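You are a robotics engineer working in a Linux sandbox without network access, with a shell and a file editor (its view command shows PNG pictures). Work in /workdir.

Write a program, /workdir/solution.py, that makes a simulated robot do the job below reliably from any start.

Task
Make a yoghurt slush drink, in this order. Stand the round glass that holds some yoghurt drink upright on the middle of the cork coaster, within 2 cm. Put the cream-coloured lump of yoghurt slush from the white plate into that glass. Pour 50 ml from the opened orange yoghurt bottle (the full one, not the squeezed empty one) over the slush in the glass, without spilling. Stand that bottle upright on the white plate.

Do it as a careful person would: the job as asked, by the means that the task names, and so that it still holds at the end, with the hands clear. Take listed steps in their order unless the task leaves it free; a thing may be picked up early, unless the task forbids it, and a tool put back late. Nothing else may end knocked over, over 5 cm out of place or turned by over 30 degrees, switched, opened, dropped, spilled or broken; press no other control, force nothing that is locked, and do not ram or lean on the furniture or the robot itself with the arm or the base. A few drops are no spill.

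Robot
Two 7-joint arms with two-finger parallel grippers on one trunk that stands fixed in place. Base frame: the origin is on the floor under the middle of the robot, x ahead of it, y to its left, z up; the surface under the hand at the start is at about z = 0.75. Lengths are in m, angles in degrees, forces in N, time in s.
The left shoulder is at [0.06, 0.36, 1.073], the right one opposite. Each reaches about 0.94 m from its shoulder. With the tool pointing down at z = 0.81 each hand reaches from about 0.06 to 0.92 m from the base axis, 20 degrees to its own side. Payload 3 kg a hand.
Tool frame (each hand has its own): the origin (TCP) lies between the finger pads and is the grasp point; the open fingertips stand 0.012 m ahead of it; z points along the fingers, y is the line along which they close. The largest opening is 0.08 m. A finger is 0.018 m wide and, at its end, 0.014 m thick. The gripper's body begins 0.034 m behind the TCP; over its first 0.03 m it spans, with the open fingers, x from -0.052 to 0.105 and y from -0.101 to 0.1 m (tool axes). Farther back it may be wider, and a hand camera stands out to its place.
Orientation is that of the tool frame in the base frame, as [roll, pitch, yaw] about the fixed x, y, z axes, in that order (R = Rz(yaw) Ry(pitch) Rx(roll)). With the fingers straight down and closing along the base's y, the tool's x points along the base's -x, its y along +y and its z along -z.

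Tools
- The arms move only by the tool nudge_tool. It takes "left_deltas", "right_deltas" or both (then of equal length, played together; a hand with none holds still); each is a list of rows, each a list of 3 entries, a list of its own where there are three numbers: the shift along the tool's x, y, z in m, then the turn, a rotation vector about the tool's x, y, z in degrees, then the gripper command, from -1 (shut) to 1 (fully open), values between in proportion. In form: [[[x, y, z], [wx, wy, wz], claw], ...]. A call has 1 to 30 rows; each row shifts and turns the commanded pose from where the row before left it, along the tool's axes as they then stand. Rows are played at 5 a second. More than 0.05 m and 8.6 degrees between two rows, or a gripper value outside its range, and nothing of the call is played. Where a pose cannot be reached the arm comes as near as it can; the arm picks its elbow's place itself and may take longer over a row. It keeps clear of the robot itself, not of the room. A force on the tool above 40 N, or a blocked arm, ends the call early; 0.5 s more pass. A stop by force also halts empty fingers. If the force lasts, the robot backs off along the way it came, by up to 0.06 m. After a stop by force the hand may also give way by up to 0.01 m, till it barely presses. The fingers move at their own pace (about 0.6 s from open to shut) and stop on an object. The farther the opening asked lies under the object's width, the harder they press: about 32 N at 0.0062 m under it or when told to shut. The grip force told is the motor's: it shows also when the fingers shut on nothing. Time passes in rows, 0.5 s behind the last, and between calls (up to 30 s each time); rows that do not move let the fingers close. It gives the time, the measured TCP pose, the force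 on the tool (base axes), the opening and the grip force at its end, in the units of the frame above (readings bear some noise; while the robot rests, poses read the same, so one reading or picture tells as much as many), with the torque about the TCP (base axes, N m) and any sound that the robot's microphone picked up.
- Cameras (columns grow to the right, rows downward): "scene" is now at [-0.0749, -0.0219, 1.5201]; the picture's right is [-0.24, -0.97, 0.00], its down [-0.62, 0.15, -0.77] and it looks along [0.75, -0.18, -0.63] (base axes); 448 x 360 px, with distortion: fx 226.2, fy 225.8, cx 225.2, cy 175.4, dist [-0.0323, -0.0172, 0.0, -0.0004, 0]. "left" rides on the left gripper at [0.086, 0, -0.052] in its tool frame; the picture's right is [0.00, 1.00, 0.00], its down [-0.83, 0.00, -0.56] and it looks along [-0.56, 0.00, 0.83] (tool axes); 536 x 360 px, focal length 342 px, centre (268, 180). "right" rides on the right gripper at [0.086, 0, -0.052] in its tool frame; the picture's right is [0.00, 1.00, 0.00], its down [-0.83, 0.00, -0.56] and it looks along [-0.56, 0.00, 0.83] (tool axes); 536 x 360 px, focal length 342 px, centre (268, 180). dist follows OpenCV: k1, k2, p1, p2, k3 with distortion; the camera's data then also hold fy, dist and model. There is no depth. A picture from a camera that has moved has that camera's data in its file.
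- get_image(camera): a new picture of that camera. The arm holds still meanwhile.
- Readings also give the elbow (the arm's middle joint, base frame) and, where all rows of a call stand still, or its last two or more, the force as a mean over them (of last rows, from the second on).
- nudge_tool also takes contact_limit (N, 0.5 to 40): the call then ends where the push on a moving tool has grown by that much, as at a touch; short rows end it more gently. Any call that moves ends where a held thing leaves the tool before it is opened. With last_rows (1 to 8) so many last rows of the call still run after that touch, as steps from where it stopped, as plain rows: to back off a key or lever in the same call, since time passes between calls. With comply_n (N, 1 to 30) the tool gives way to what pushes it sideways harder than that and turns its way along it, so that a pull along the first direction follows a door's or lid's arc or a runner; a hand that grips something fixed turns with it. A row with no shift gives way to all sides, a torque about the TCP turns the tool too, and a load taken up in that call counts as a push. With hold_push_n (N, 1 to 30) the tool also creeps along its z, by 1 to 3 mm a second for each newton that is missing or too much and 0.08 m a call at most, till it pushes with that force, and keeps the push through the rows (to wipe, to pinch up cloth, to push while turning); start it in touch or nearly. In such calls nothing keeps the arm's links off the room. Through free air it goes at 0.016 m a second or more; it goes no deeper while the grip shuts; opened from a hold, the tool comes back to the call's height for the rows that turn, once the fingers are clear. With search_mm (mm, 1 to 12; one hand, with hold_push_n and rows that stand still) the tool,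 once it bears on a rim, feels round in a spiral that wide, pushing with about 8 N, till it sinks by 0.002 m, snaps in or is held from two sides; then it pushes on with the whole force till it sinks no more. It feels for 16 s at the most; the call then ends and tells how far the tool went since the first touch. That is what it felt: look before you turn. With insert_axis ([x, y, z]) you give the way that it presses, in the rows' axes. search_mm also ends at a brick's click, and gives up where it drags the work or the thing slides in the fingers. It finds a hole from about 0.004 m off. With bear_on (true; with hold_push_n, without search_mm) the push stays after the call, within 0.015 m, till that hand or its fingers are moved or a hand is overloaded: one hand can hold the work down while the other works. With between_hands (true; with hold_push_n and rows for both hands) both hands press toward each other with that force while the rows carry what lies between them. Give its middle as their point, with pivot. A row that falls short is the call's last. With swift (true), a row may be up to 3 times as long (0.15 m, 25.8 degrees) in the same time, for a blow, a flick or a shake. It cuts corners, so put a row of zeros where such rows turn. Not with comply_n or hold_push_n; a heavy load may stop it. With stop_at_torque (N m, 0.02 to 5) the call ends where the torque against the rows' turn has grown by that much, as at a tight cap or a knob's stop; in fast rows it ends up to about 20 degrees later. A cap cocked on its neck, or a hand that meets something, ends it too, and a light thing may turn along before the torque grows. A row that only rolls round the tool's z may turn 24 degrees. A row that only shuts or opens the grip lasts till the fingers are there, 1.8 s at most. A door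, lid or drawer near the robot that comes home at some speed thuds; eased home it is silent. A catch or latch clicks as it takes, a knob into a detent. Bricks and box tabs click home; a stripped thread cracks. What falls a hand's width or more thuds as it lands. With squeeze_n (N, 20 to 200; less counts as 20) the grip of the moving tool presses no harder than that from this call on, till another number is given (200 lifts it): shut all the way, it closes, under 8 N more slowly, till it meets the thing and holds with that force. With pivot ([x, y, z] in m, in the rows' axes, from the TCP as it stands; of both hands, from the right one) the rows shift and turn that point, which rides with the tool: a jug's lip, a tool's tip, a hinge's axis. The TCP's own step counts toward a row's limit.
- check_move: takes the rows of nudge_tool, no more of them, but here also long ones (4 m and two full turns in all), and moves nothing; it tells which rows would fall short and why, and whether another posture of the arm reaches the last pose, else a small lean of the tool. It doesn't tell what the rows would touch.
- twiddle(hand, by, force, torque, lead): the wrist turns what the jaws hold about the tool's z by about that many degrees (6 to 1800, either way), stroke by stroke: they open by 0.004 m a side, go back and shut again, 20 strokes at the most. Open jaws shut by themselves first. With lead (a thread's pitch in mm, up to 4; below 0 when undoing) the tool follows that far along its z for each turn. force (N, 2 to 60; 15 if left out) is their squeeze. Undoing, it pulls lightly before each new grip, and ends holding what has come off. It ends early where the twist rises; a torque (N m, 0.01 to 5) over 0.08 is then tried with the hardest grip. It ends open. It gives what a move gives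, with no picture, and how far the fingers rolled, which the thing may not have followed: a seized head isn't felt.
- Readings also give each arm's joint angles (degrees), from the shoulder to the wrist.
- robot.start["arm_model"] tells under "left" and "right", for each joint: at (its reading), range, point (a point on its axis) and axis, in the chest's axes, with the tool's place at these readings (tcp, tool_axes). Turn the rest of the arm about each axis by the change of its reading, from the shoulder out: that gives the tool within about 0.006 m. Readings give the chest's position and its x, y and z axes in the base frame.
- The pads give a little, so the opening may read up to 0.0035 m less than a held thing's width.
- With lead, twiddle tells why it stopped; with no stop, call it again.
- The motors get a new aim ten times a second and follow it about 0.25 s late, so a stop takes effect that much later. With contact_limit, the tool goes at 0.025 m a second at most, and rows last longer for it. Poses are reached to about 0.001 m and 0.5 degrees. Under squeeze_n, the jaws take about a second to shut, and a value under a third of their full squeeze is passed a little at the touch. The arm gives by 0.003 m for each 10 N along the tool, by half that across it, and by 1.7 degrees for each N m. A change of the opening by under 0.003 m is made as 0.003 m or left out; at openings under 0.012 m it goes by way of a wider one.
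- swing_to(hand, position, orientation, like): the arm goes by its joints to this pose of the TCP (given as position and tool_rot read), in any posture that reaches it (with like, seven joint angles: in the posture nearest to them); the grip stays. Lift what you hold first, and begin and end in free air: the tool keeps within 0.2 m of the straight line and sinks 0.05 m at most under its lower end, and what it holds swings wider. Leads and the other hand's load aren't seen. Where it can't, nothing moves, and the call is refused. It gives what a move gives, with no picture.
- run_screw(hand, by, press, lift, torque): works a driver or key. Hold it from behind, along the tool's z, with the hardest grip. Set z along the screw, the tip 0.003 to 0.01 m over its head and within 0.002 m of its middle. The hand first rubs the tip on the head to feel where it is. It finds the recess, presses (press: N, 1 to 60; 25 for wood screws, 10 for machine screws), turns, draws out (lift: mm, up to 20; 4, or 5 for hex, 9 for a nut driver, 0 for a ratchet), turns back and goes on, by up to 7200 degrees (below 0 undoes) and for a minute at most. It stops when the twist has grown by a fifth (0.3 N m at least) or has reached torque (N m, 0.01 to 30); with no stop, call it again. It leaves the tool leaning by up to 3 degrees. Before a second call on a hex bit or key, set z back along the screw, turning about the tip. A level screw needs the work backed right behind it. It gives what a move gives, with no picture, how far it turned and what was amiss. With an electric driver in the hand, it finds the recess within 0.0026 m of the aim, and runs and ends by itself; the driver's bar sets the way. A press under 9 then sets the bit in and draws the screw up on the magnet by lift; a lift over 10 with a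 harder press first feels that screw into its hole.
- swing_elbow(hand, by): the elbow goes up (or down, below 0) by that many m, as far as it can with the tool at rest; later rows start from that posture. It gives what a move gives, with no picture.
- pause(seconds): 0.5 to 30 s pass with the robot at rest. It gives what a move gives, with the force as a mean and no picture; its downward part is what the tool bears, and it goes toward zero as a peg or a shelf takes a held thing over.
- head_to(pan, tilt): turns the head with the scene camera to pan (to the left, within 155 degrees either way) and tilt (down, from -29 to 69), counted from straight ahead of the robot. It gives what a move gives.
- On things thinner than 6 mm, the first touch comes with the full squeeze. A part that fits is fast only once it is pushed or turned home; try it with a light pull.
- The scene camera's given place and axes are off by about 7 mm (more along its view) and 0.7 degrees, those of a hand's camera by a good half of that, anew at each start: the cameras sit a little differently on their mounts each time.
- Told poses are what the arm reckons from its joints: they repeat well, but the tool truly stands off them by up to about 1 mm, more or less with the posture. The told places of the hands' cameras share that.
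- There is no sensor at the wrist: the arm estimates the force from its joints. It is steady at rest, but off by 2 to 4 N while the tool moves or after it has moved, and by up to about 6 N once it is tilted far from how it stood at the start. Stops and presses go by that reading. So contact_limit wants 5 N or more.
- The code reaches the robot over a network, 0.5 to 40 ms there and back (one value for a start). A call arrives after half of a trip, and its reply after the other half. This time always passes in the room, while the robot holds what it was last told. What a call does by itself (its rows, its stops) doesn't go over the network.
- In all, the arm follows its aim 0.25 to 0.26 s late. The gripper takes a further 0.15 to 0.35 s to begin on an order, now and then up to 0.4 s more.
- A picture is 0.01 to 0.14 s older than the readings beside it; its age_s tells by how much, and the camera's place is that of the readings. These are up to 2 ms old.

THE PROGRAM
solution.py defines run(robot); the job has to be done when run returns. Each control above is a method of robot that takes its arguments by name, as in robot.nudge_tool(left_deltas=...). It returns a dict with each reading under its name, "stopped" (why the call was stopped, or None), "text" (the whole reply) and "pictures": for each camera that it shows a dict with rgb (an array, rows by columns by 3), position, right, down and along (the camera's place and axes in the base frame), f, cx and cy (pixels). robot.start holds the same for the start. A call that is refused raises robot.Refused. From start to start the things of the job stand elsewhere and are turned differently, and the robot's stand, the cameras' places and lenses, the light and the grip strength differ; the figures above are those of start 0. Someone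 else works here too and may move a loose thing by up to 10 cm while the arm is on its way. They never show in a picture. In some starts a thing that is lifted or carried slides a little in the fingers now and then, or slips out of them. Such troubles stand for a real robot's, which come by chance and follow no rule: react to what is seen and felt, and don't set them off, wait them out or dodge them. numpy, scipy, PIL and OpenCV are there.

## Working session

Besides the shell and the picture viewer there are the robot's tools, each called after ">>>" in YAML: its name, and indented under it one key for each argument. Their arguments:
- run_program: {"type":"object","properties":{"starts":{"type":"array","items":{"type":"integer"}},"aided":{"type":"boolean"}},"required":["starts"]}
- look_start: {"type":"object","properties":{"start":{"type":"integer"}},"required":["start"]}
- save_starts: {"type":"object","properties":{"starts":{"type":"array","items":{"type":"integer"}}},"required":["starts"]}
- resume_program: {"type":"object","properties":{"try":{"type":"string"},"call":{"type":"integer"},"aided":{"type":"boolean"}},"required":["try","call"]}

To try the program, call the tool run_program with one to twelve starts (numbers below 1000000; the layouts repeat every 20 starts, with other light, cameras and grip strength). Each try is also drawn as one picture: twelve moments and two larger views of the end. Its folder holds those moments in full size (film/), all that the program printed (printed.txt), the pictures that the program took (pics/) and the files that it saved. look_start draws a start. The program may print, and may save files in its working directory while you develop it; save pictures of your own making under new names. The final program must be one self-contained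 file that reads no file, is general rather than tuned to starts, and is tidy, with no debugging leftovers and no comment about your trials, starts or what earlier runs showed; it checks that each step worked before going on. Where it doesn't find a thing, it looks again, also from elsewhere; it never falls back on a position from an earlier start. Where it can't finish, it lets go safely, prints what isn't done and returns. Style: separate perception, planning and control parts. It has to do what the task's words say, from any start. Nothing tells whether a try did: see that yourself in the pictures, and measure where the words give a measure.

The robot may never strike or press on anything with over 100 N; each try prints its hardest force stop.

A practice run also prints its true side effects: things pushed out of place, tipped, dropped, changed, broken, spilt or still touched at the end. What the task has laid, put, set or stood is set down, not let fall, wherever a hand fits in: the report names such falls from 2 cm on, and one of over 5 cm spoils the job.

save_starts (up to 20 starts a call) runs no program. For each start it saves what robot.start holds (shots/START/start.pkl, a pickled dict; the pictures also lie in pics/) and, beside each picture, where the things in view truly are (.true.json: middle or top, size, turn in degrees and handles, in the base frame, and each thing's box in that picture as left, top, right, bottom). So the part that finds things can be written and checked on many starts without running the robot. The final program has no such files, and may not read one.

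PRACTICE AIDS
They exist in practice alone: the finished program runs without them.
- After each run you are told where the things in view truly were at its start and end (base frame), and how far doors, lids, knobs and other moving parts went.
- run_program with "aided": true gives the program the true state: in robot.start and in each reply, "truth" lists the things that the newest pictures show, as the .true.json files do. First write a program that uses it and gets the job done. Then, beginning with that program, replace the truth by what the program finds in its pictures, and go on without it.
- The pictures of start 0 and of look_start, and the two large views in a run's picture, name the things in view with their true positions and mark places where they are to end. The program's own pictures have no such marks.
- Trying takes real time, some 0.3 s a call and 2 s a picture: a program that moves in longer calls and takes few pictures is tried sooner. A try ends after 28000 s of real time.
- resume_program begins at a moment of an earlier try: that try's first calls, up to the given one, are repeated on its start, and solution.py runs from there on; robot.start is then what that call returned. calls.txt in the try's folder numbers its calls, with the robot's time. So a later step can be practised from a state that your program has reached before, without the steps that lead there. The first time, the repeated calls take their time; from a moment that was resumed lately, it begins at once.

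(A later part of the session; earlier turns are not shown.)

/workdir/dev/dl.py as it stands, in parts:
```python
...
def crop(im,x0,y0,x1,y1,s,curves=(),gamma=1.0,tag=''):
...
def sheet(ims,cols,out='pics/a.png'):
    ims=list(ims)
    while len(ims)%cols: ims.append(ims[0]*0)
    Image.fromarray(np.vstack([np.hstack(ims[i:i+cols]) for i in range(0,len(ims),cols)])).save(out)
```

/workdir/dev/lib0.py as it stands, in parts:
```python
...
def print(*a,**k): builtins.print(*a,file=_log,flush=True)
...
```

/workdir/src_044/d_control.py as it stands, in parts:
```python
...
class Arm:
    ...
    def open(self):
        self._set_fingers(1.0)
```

```bash
cd /workdir && python - <<'EOF'
import sys,json; sys.path.insert(0,'dev')
from dl import *
ims=[]
for run in sorted(glob.glob('runs/048_start*')):
    f=sorted(glob.glob(run+'/pics/*.png'))[-1]
    im=np.array(Image.open(f).convert('RGB'))
    ims.append(crop(im,118,0,418,280,0.9,tag=run[-3:]))
sheet(ims,5)
fs=sorted(glob.glob('runs/048_start426/pics/*.png'))[18:]
print([f.split('/')[-1] for f in fs])
sheet([crop(np.array(Image.open(f).convert('RGB')),0,0,536,360,0.4,tag=f.split('/')[-1][:-4]) for f in fs],6,'pics/b.png')
EOF
awk '{printf "%s:%s:%s ", $1,$2,substr($4,1,5)}' runs/048_start426/calls.txt | cut -c1200-2600
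```

```text
['049_right.png', '051_right.png', '060_right.png', '062_right.png', '070_right.png', '071_right.png', '077_left.png', '084_right.png', '086_right.png', '095_right.png', '097_right.png', '111_right.png', '115_right.png', '117_right.png', '125_right.png', '129_right.png', '130_right.png', '138_right.png', '149_right.png', '151_right.png', '159_right.png', '161_right.png', '171_right.png', '173_right.png', '179_right.png', '180_right.png', '189_left.png', '191_left.png']
ge 86:144.8:pause 87:146.2:nudge 88:146.3:check 89:147.4:nudge 90:147.5:get_i 91:151.0:check 92:153.9:nudge 93:154.0:get_i 94:155.5:nudge 95:155.6:get_i 96:159.1:nudge 97:161.9:nudge 98:162.9:pause 99:164.4:nudge 100:164.6:check 101:169.9:nudge 102:169.9:get_i 103:171.5:nudge 104:174.0:pause 105:174.0:get_i 106:175.0:get_i 107:176.8:nudge 108:181.9:nudge 109:184.9:pause 110:189.1:nudge 111:191.6:pause 112:191.6:get_i 113:193.9:check 114:199.2:nudge 115:200.6:nudge 116:206.1:nudge 117:207.6:nudge 118:208.6:pause 119:209.9:nudge 120:211.5:nudge 121:212.3:check 122:212.3:get_i 123:213.9:nudge 124:213.9:get_i 125:215.7:nudge 126:217.7:pause 127:218.8:nudge 128:219.8:pause 129:220.6:check 130:221.7:nudge 131:221.8:get_i 132:223.3:nudge 133:223.3:get_i 134:226.9:nudge 135:230.2:nudge 136:231.3:pause 137:232.8:nudge 138:232.9:check 139:239.4:nudge 140:245.9:nudge 141:245.9:get_i 142:247.3:nudge 143:247.3:get_i 144:252.6:nudge 145:254.3:nudge 146:255.3:pause 147:256.7:nudge 148:258.2:nudge 149:258.2:get_i 150:258.3:get_i 151:258.4:check 152:262.2:nudge 153:262.2:check 154:268.1:nudge 155:274.1:nudge 156:276.6:pause 157:276.6:get_i 158:277.7:pause 159:277.7:get_i 160:277.8:check 161:281.8:nudge 
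```

View /workdir/pics/a.png

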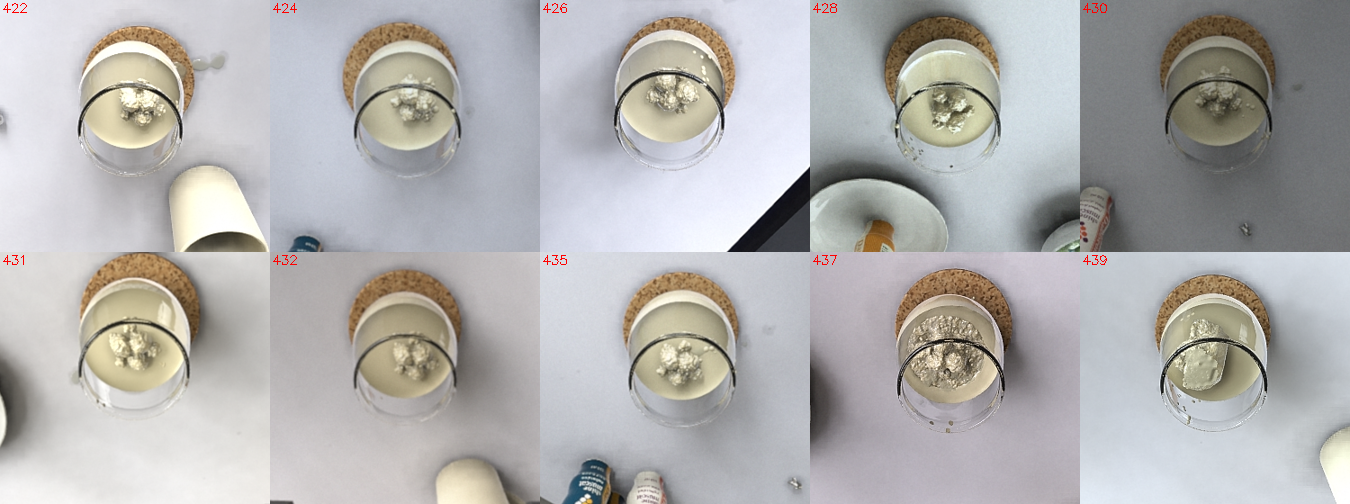

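View /workdir/pics/b.png

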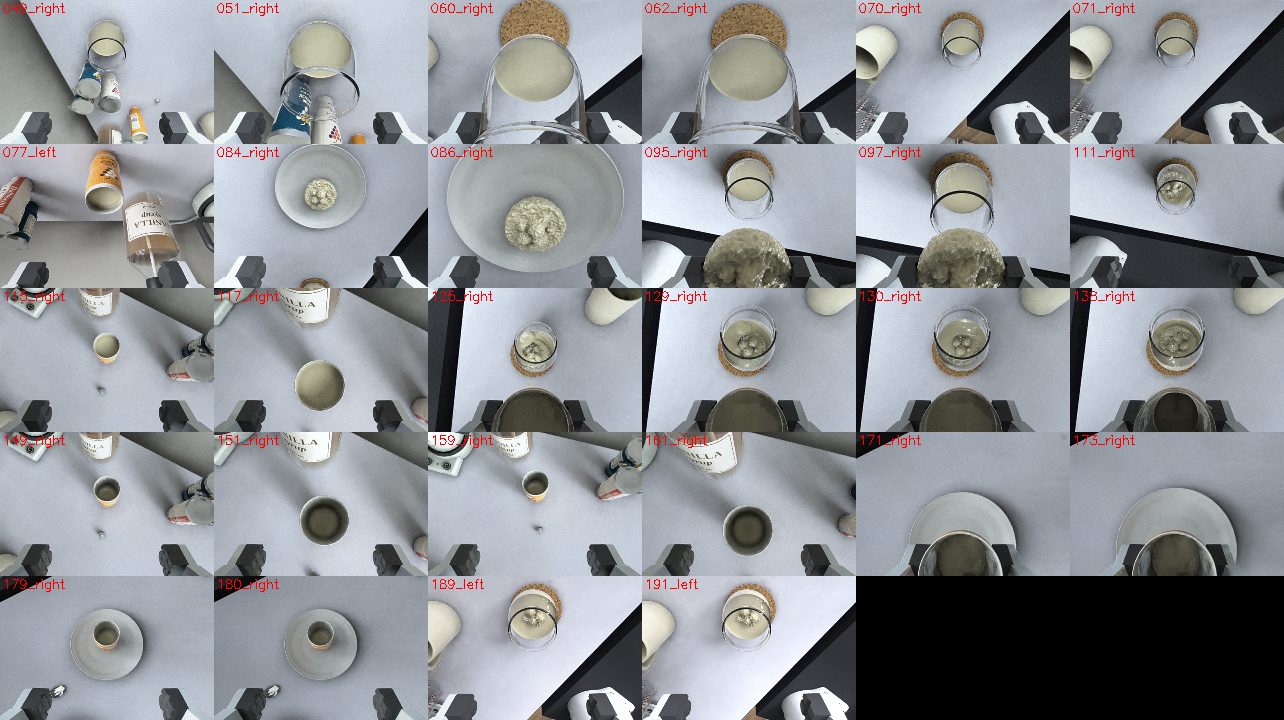

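```bash
cd /workdir && md5sum solution.py && wc -l solution.py && ls -d */ && ls -d */*048* */*047* 2>/dev/null | head -40
```

```text
309225372321cb685140df29ded64741  solution.py
1478 solution.py
__pycache__/
dev/
pics/
runs/
shots/
src/
src_044/
start0/
runs/047_start400
runs/047_start401
runs/047_start403
runs/047_start405
runs/047_start407
runs/047_start409
runs/047_start413
runs/047_start414
runs/047_start416
runs/047_start418
runs/048_start422
runs/048_start424
runs/048_start426
runs/048_start428
runs/048_start430
runs/048_start431
runs/048_start432
runs/048_start435
runs/048_start437
runs/048_start439
```

```bash
cd /workdir && find . -maxdepth 3 -path '*437*' | head -20; echo; find . -maxdepth 3 -path '*422*' | head -20
```

```text
./runs/048_start437
./runs/048_start437/film
./runs/048_start437/calls.txt
./runs/048_start437/solution.py
./runs/048_start437/printed.txt
./runs/048_start437/pics
./runs/048_start437/film.png

./runs/048_start422
./runs/048_start422/film
./runs/048_start422/calls.txt
./runs/048_start422/solution.py
./runs/048_start422/printed.txt
./runs/048_start422/pics
./runs/048_start422/film.png
```

```bash
cd /workdir/runs/048_start437 && cat printed.txt && ls film pics && cat calls.txt | cut -c1-170 | head -150
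```

```text
Done; 54 ml were poured.
film:
00_0s.png
01_11s.png
02_28s.png
03_39s.png
04_64s.png
05_77s.png
06_99s.png
07_112s.png
08_136s.png
09_157s.png
10_190s.png
11_207s.png

pics:
000_left.json
000_left.png
000_right.json
000_right.png
000_scene.json
000_scene.png
008_left.json
008_left.png
010_left.json
010_left.png
012_left.json
012_left.png
015_left.json
015_left.png
017_left.json
017_left.png
019_left.json
019_left.png
021_left.json
021_left.png
024_left.json
024_left.png
026_left.json
026_left.png
031_right.json
031_right.png
033_right.json
033_right.png
035_right.json
035_right.png
038_right.json
038_right.png
040_right.json
040_right.png
042_right.json
042_right.png
048_right.json
048_right.png
051_right.json
051_right.png
060_right.json
060_right.png
062_right.json
062_right.png
070_right.json
070_right.png
071_right.json
071_right.png
074_right.json
074_right.png
078_right.json
078_right.png
080_right.json
080_right.png
089_right.json
089_right.png
091_right.json
091_right.png
105_right.json
105_right.png
109_right.json
109_right.png
111_right.json
111_right.png
120_right.json
120_right.png
123_right.json
123_right.png
124_right.json
124_right.png
132_right.json
132_right.png
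135_right.json
135_right.png
137_right.json
137_right.png
144_right.json
144_right.png
145_right.json
145_right.png
150_right.json
150_right.png
152_right.json
152_right.png
1 1.5 s nudge_tool
2 5.7 s nudge_tool
3 7.0 s nudge_tool
4 9.5 s nudge_tool
5 11.0 s nudge_tool
6 11.0 s get_image
7 12.3 s nudge_tool
8 12.3 s get_image
9 13.7 s nudge_tool
10 13.7 s get_image
11 16.4 s nudge_tool
12 16.4 s get_image
13 17.7 s nudge_tool
14 17.7 s get_image
15 19.1 s nudge_tool
16 19.1 s get_image
17 21.2 s nudge_tool
18 21.2 s get_image
19 22.5 s nudge_tool
20 22.5 s get_image
21 23.8 s nudge_tool
22 23.9 s get_image
23 28.0 s nudge_tool
24 33.4 s nudge_tool
25 33.4 s get_image
26 34.7 s nudge_tool
27 34.7 s get_image
28 36.0 s nudge_tool
29 36.0 s get_image
30 38.9 s nudge_tool
31 38.9 s get_image
32 40.3 s nudge_tool
33 40.3 s get_image
34 41.6 s nudge_tool
35 41.6 s get_image
36 45.1 s nudge_tool
37 57.2 s check_move
38 62.1 s nudge_tool
39 62.1 s get_image
40 63.7 s nudge_tool
41 63.7 s get_image
42 66.7 s nudge_tool
43 68.7 s nudge_tool
44 69.7 s pause
45 71.2 s nudge_tool
46 71.3 s check_move
47 77.4 s nudge_tool
48 77.4 s get_image
49 78.8 s nudge_tool
50 78.8 s get_image
51 83.9 s nudge_tool
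52 85.4 s nudge_tool
53 86.4 s pause
54 87.5 s nudge_tool
55 89.1 s nudge_tool
56 89.1 s get_image
57 89.1 s get_image
58 89.3 s check_move
59 92.6 s nudge_tool
60 92.6 s get_image
61 93.9 s check_move
62 98.6 s nudge_tool
63 98.6 s get_image
64 100.2 s nudge_tool
65 100.2 s get_image
66 103.3 s nudge_tool
67 105.5 s nudge_tool
68 106.5 s pause
69 108.0 s nudge_tool
70 108.0 s check_move
71 111.7 s nudge_tool
72 111.8 s get_image
73 113.3 s nudge_tool
74 113.3 s get_image
75 119.6 s nudge_tool
76 120.5 s nudge_tool
77 122.9 s nudge_tool
78 123.9 s pause
79 125.4 s pause
80 126.3 s nudge_tool
81 127.8 s nudge_tool
82 128.8 s pause
83 130.1 s nudge_tool
84 130.3 s check_move
85 131.4 s nudge_tool
86 131.4 s get_image
87 135.7 s check_move
88 141.1 s nudge_tool
89 141.1 s get_image
90 142.8 s nudge_tool
91 142.8 s get_image
92 146.3 s nudge_tool
93 148.7 s nudge_tool
94 149.7 s pause
95 151.2 s nudge_tool
96 151.4 s check_move
97 156.8 s nudge_tool
98 156.8 s get_image
99 158.3 s nudge_tool
100 160.8 s pause
101 160.8 s get_image
102 161.9 s get_image
103 163.7 s nudge_tool
104 168.8 s nudge_tool
105 171.8 s pause
106 175.9 s nudge_tool
107 178.4 s pause
108 178.4 s get_image
109 180.9 s check_move
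110 183.6 s nudge_tool
111 183.6 s get_image
112 185.0 s nudge_tool
113 185.0 s get_image
114 190.1 s nudge_tool
115 191.7 s nudge_tool
116 192.7 s pause
117 194.0 s nudge_tool
118 195.5 s nudge_tool
119 195.5 s get_image
120 195.6 s get_image
121 195.7 s check_move
122 198.6 s nudge_tool
123 201.1 s pause
124 201.1 s get_image
125 202.2 s pause
126 202.2 s get_image
127 202.2 s check_move
128 206.6 s nudge_tool
```

View /workdir/runs/048_start437/film.png

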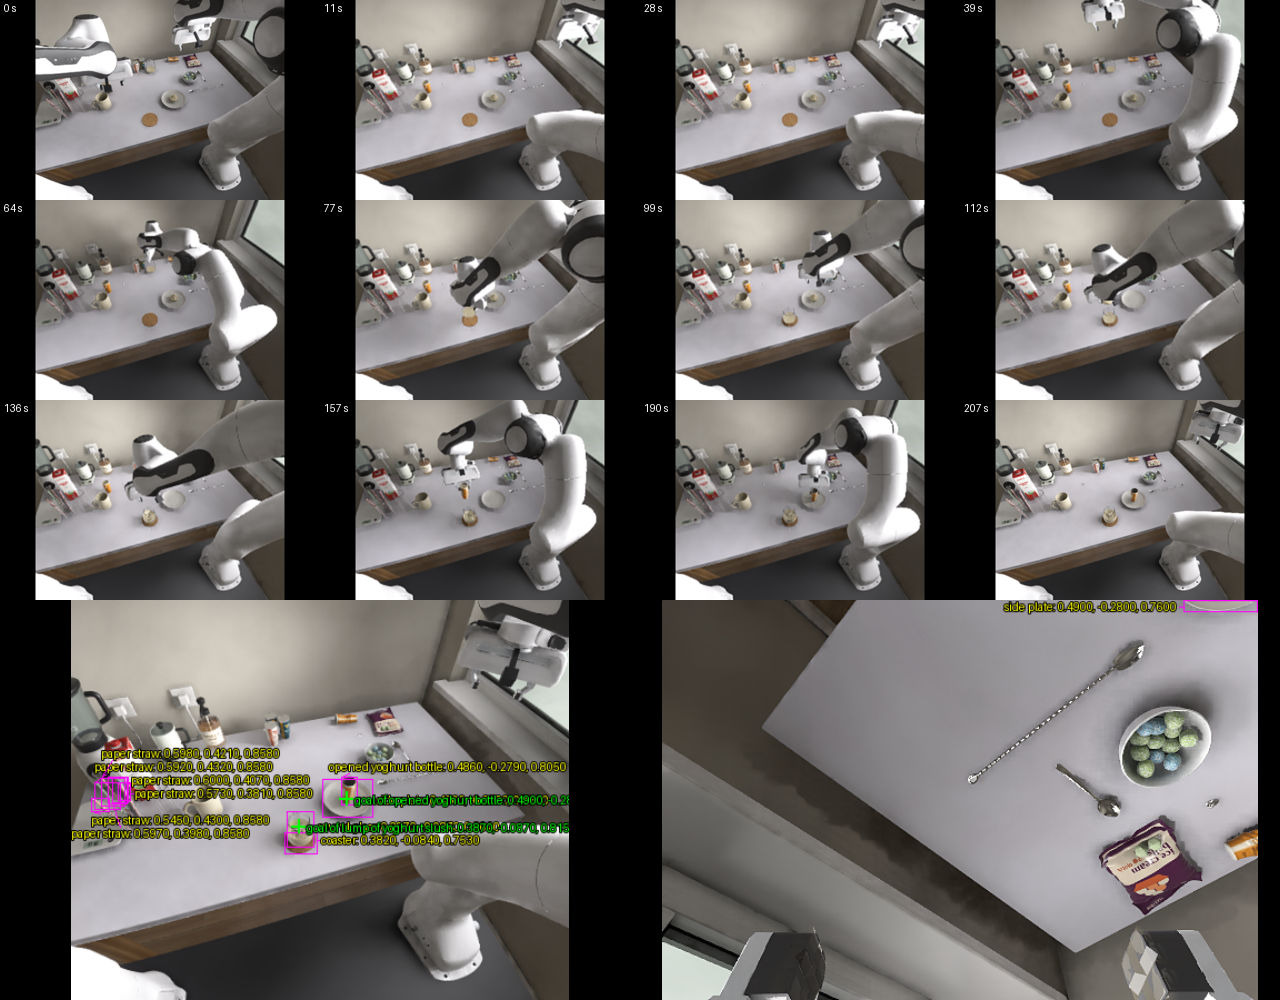

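```bash
cd /workdir/runs/048_start422 && cat printed.txt && cat calls.txt | cut -c1-200 | head -170
```

```text
Trying again: the right arm did not get through a move (stopped in row 5 (right hand): the held thing left the tool; the commanded pose is now the measured one).
Done; 55 ml were poured.
1 0.9 s nudge_tool
2 5.2 s nudge_tool
3 6.4 s nudge_tool
4 8.5 s nudge_tool
5 10.0 s nudge_tool
6 10.0 s get_image
7 11.3 s nudge_tool
8 11.3 s get_image
9 12.7 s nudge_tool
10 12.7 s get_image
11 15.6 s nudge_tool
12 15.6 s get_image
13 16.9 s nudge_tool
14 16.9 s get_image
15 18.2 s nudge_tool
16 18.2 s get_image
17 20.3 s nudge_tool
18 20.3 s get_image
19 21.7 s nudge_tool
20 21.7 s get_image
21 23.0 s nudge_tool
22 23.0 s get_image
23 27.1 s nudge_tool
24 32.5 s nudge_tool
25 32.5 s get_image
26 33.8 s nudge_tool
27 33.8 s get_image
28 35.1 s nudge_tool
29 35.1 s get_image
30 37.9 s nudge_tool
31 37.9 s get_image
32 39.2 s nudge_tool
33 39.2 s get_image
34 40.5 s nudge_tool
35 40.5 s get_image
36 44.1 s nudge_tool
37 58.6 s check_move
38 63.5 s nudge_tool
39 63.5 s get_image
40 65.1 s nudge_tool
41 65.1 s get_image
42 68.1 s nudge_tool
43 69.6 s nudge_tool
44 70.6 s pause
45 72.1 s nudge_tool
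46 72.2 s check_move
47 74.3 s nudge_tool
48 78.8 s nudge_tool
49 81.2 s nudge_tool
50 81.2 s get_image
51 82.6 s nudge_tool
52 82.6 s get_image
53 87.5 s nudge_tool
54 88.7 s nudge_tool
55 90.0 s nudge_tool
56 91.0 s pause
57 92.1 s nudge_tool
58 93.7 s nudge_tool
59 93.7 s get_image
60 93.7 s get_image
61 93.8 s check_move
62 96.0 s nudge_tool
63 96.0 s get_image
64 97.2 s check_move
65 100.9 s nudge_tool
66 101.0 s get_image
67 102.5 s nudge_tool
68 102.5 s get_image
69 105.7 s nudge_tool
70 108.0 s nudge_tool
71 109.0 s pause
72 110.5 s nudge_tool
73 110.6 s check_move
74 115.5 s nudge_tool
75 115.5 s get_image
76 117.3 s nudge_tool
77 117.3 s get_image
78 123.7 s nudge_tool
79 125.4 s nudge_tool
80 126.4 s pause
81 127.9 s pause
82 128.8 s nudge_tool
83 130.3 s nudge_tool
84 131.3 s pause
85 132.9 s nudge_tool
86 133.0 s check_move
87 134.1 s nudge_tool
88 134.1 s get_image
89 139.3 s check_move
90 142.3 s nudge_tool
91 142.3 s get_image
92 143.9 s nudge_tool
93 143.9 s get_image
94 147.4 s nudge_tool
95 150.2 s nudge_tool
96 151.2 s pause
97 152.7 s nudge_tool
98 154.7 s pause
99 156.4 s nudge_tool
100 157.4 s pause
101 158.7 s nudge_tool
102 159.8 s nudge_tool
103 160.8 s pause
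104 160.9 s check_move
105 163.0 s nudge_tool
106 163.0 s get_image
107 163.1 s check_move
108 164.4 s nudge_tool
109 164.4 s get_image
110 169.1 s check_move
111 170.6 s nudge_tool
112 170.6 s get_image
113 172.2 s nudge_tool
114 172.2 s get_image
115 175.8 s nudge_tool
116 178.7 s nudge_tool
117 179.7 s pause
118 181.2 s nudge_tool
119 181.4 s check_move
120 183.6 s nudge_tool
121 187.5 s nudge_tool
122 188.6 s nudge_tool
123 188.6 s get_image
124 190.2 s nudge_tool
125 192.7 s pause
126 192.7 s get_image
127 193.7 s get_image
128 195.4 s nudge_tool
129 200.5 s nudge_tool
130 203.6 s pause
131 207.7 s nudge_tool
132 210.2 s pause
133 210.2 s get_image
134 212.5 s check_move
135 217.8 s nudge_tool
136 217.8 s get_image
137 219.2 s nudge_tool
138 219.2 s get_image
139 224.4 s nudge_tool
140 225.9 s nudge_tool
141 226.9 s pause
142 228.2 s nudge_tool
143 229.7 s nudge_tool
144 229.7 s get_image
145 229.8 s get_image
146 229.9 s check_move
147 232.7 s nudge_tool
148 235.2 s pause
149 235.2 s get_image
150 236.2 s pause
151 236.2 s get_image
152 240.8 s nudge_tool
153 241.8 s pause
154 243.3 s nudge_tool
155 246.2 s nudge_tool
156 250.7 s pause
157 253.4 s nudge_tool
158 254.8 s nudge_tool
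159 255.9 s nudge_tool
160 257.6 s nudge_tool
161 258.6 s pause
162 258.7 s check_move
163 261.2 s pause
164 261.2 s get_image
165 262.3 s pause
166 262.3 s get_image
167 262.4 s check_move
168 268.1 s nudge_tool
```

```bash
cd /workdir && python3 - <<'E'
from PIL import Image, ImageDraw
import glob, os
def sheet(run, names, out, cols=3, s=1.0):
    ims=[]
    for n in names:
        p=f'runs/{run}/pics/{n}.png'
        im=Image.open(p).convert('RGB'); im=im.resize((int(im.width*s),int(im.height*s)),Image.LANCZOS)
        ImageDraw.Draw(im).text((4,4),n,fill=(255,255,0)); ims.append(im)
    w=max(i.width for i in ims); h=max(i.height for i in ims)
    S=Image.new('RGB',(w*cols,h*((len(ims)+cols-1)//cols)))
    for k,i in enumerate(ims): S.paste(i,((k%cols)*w,(k//cols)*h))
    S.save(out)
sheet('048_start437',['078_right','080_right','089_right','091_right','105_right','123_right','124_right','150_right','152_right'],'pics/c437.png')
names=[os.path.basename(p)[:-4] for p in sorted(glob.glob('runs/048_start422/pics/*.png'))]
print(names)
late=[n for n in names if 105<=int(n[:3])<=150][:12]
sheet('048_start422',late,'pics/c422.png',cols=4,s=0.75)
E
```

```text
['000_left', '000_right', '000_scene', '007_left', '010_left', '012_left', '014_left', '017_left', '019_left', '021_left', '023_left', '026_left', '030_right', '032_right', '034_right', '037_right', '039_right', '041_right', '047_right', '050_right', '061_right', '063_right', '072_right', '073_right', '076_right', '080_right', '082_right', '091_right', '093_right', '106_right', '110_right', '112_right', '127_right', '130_right', '134_right', '136_right', '147_right', '150_right', '151_right', '158_right', '162_right', '164_right', '171_right', '172_right', '176_right', '179_right', '193_right', '195_right']
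```

View /workdir/pics/c437.png

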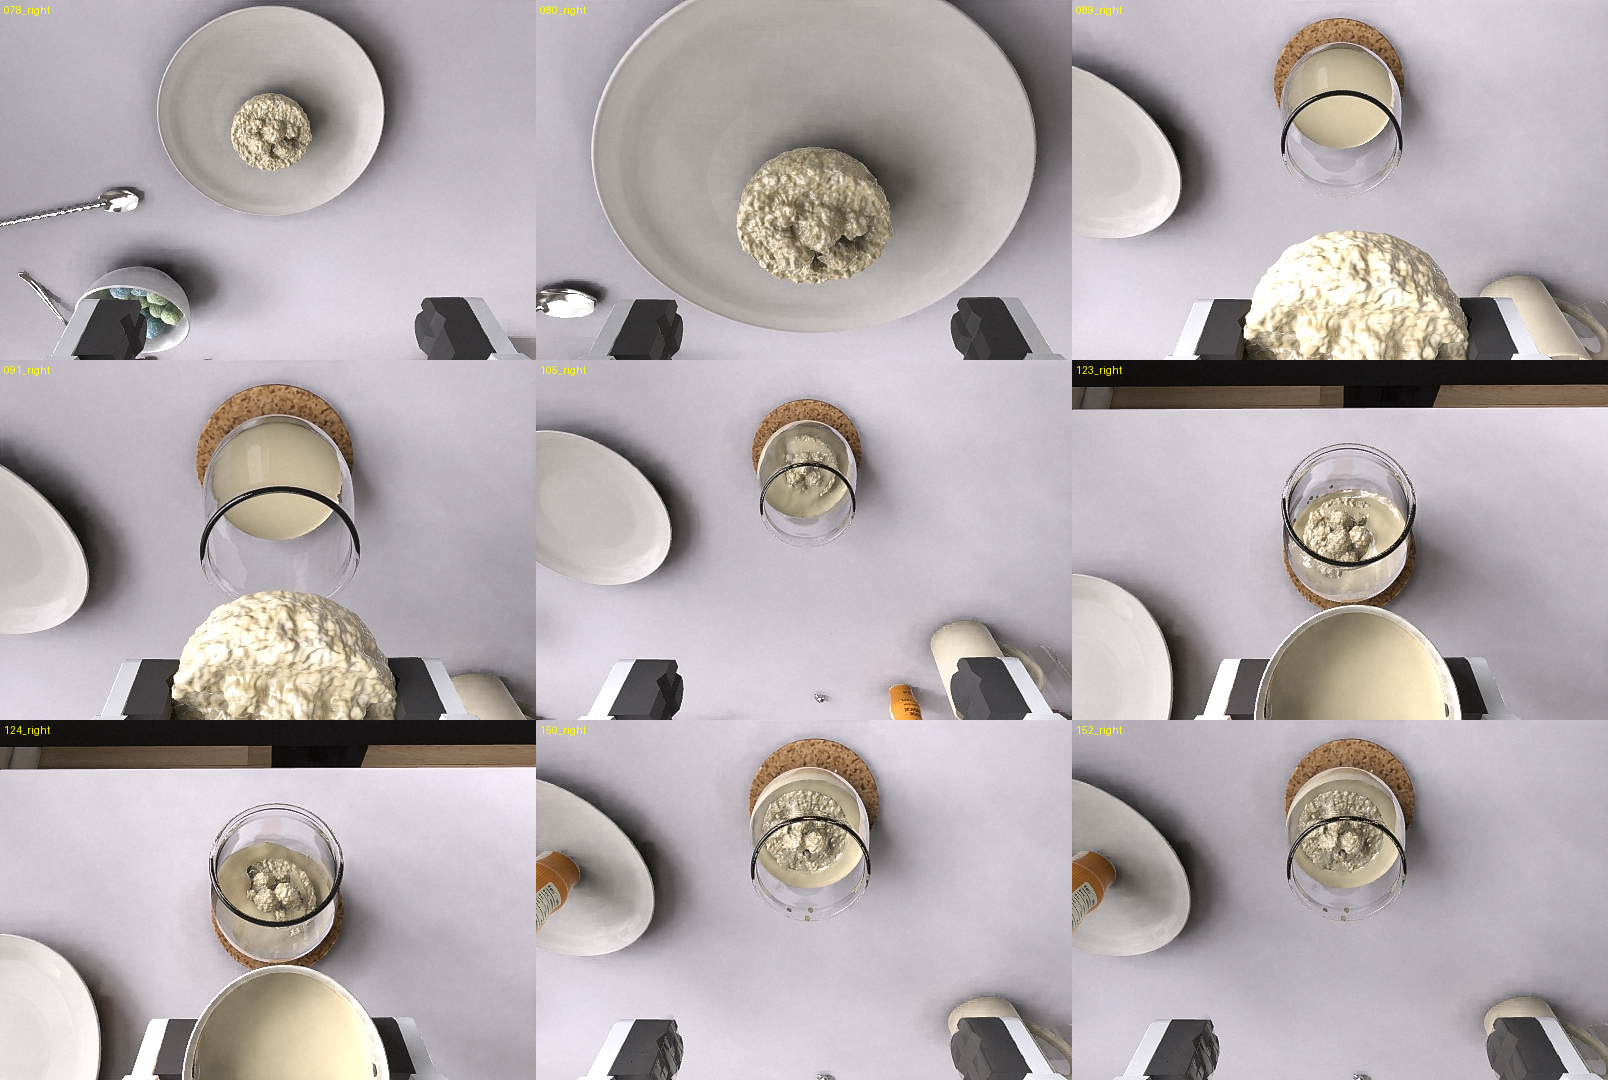

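View /workdir/pics/c422.png

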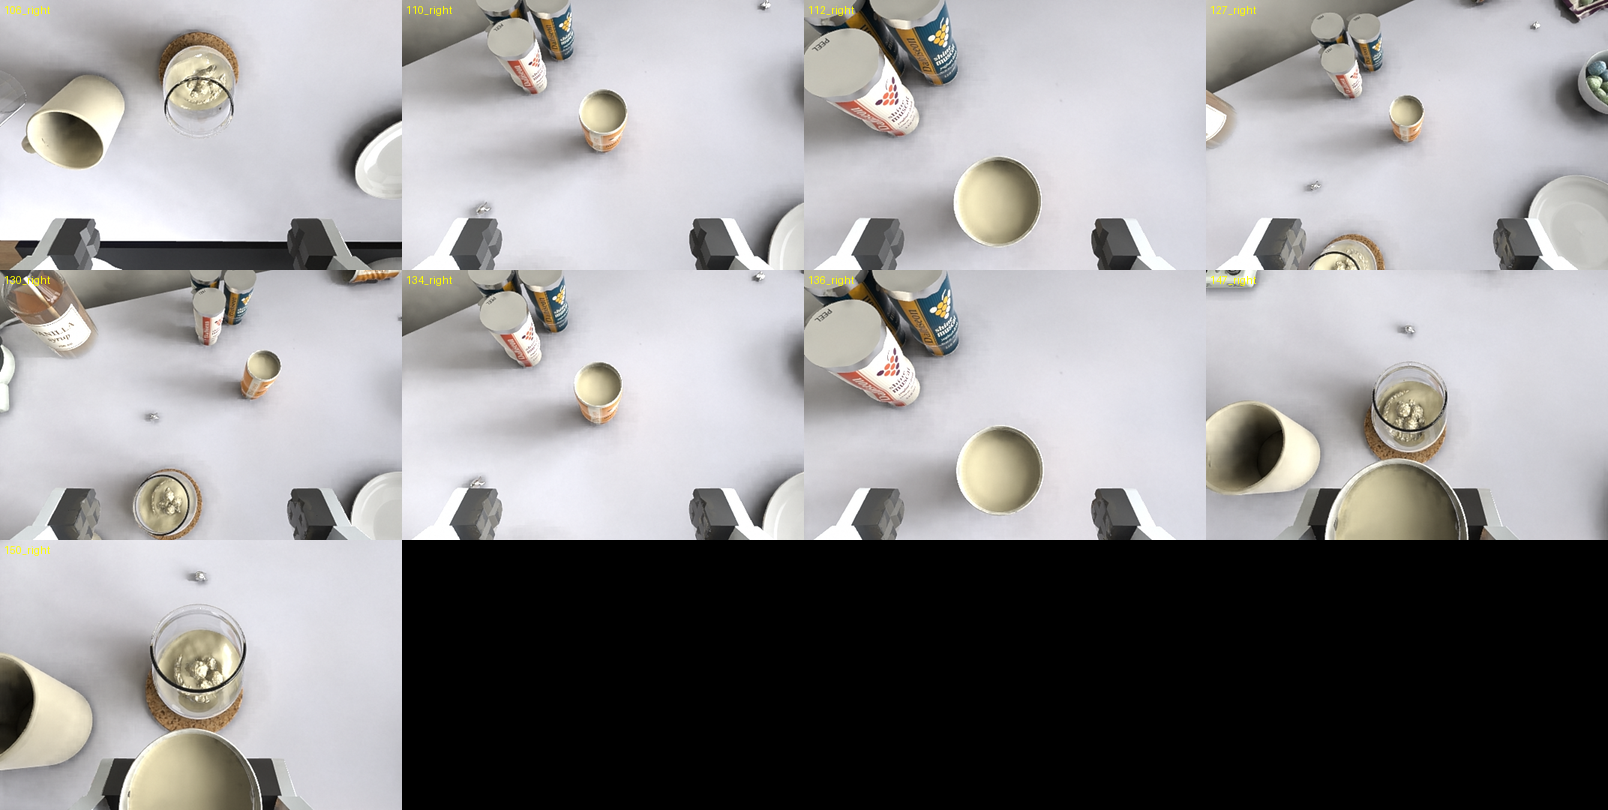

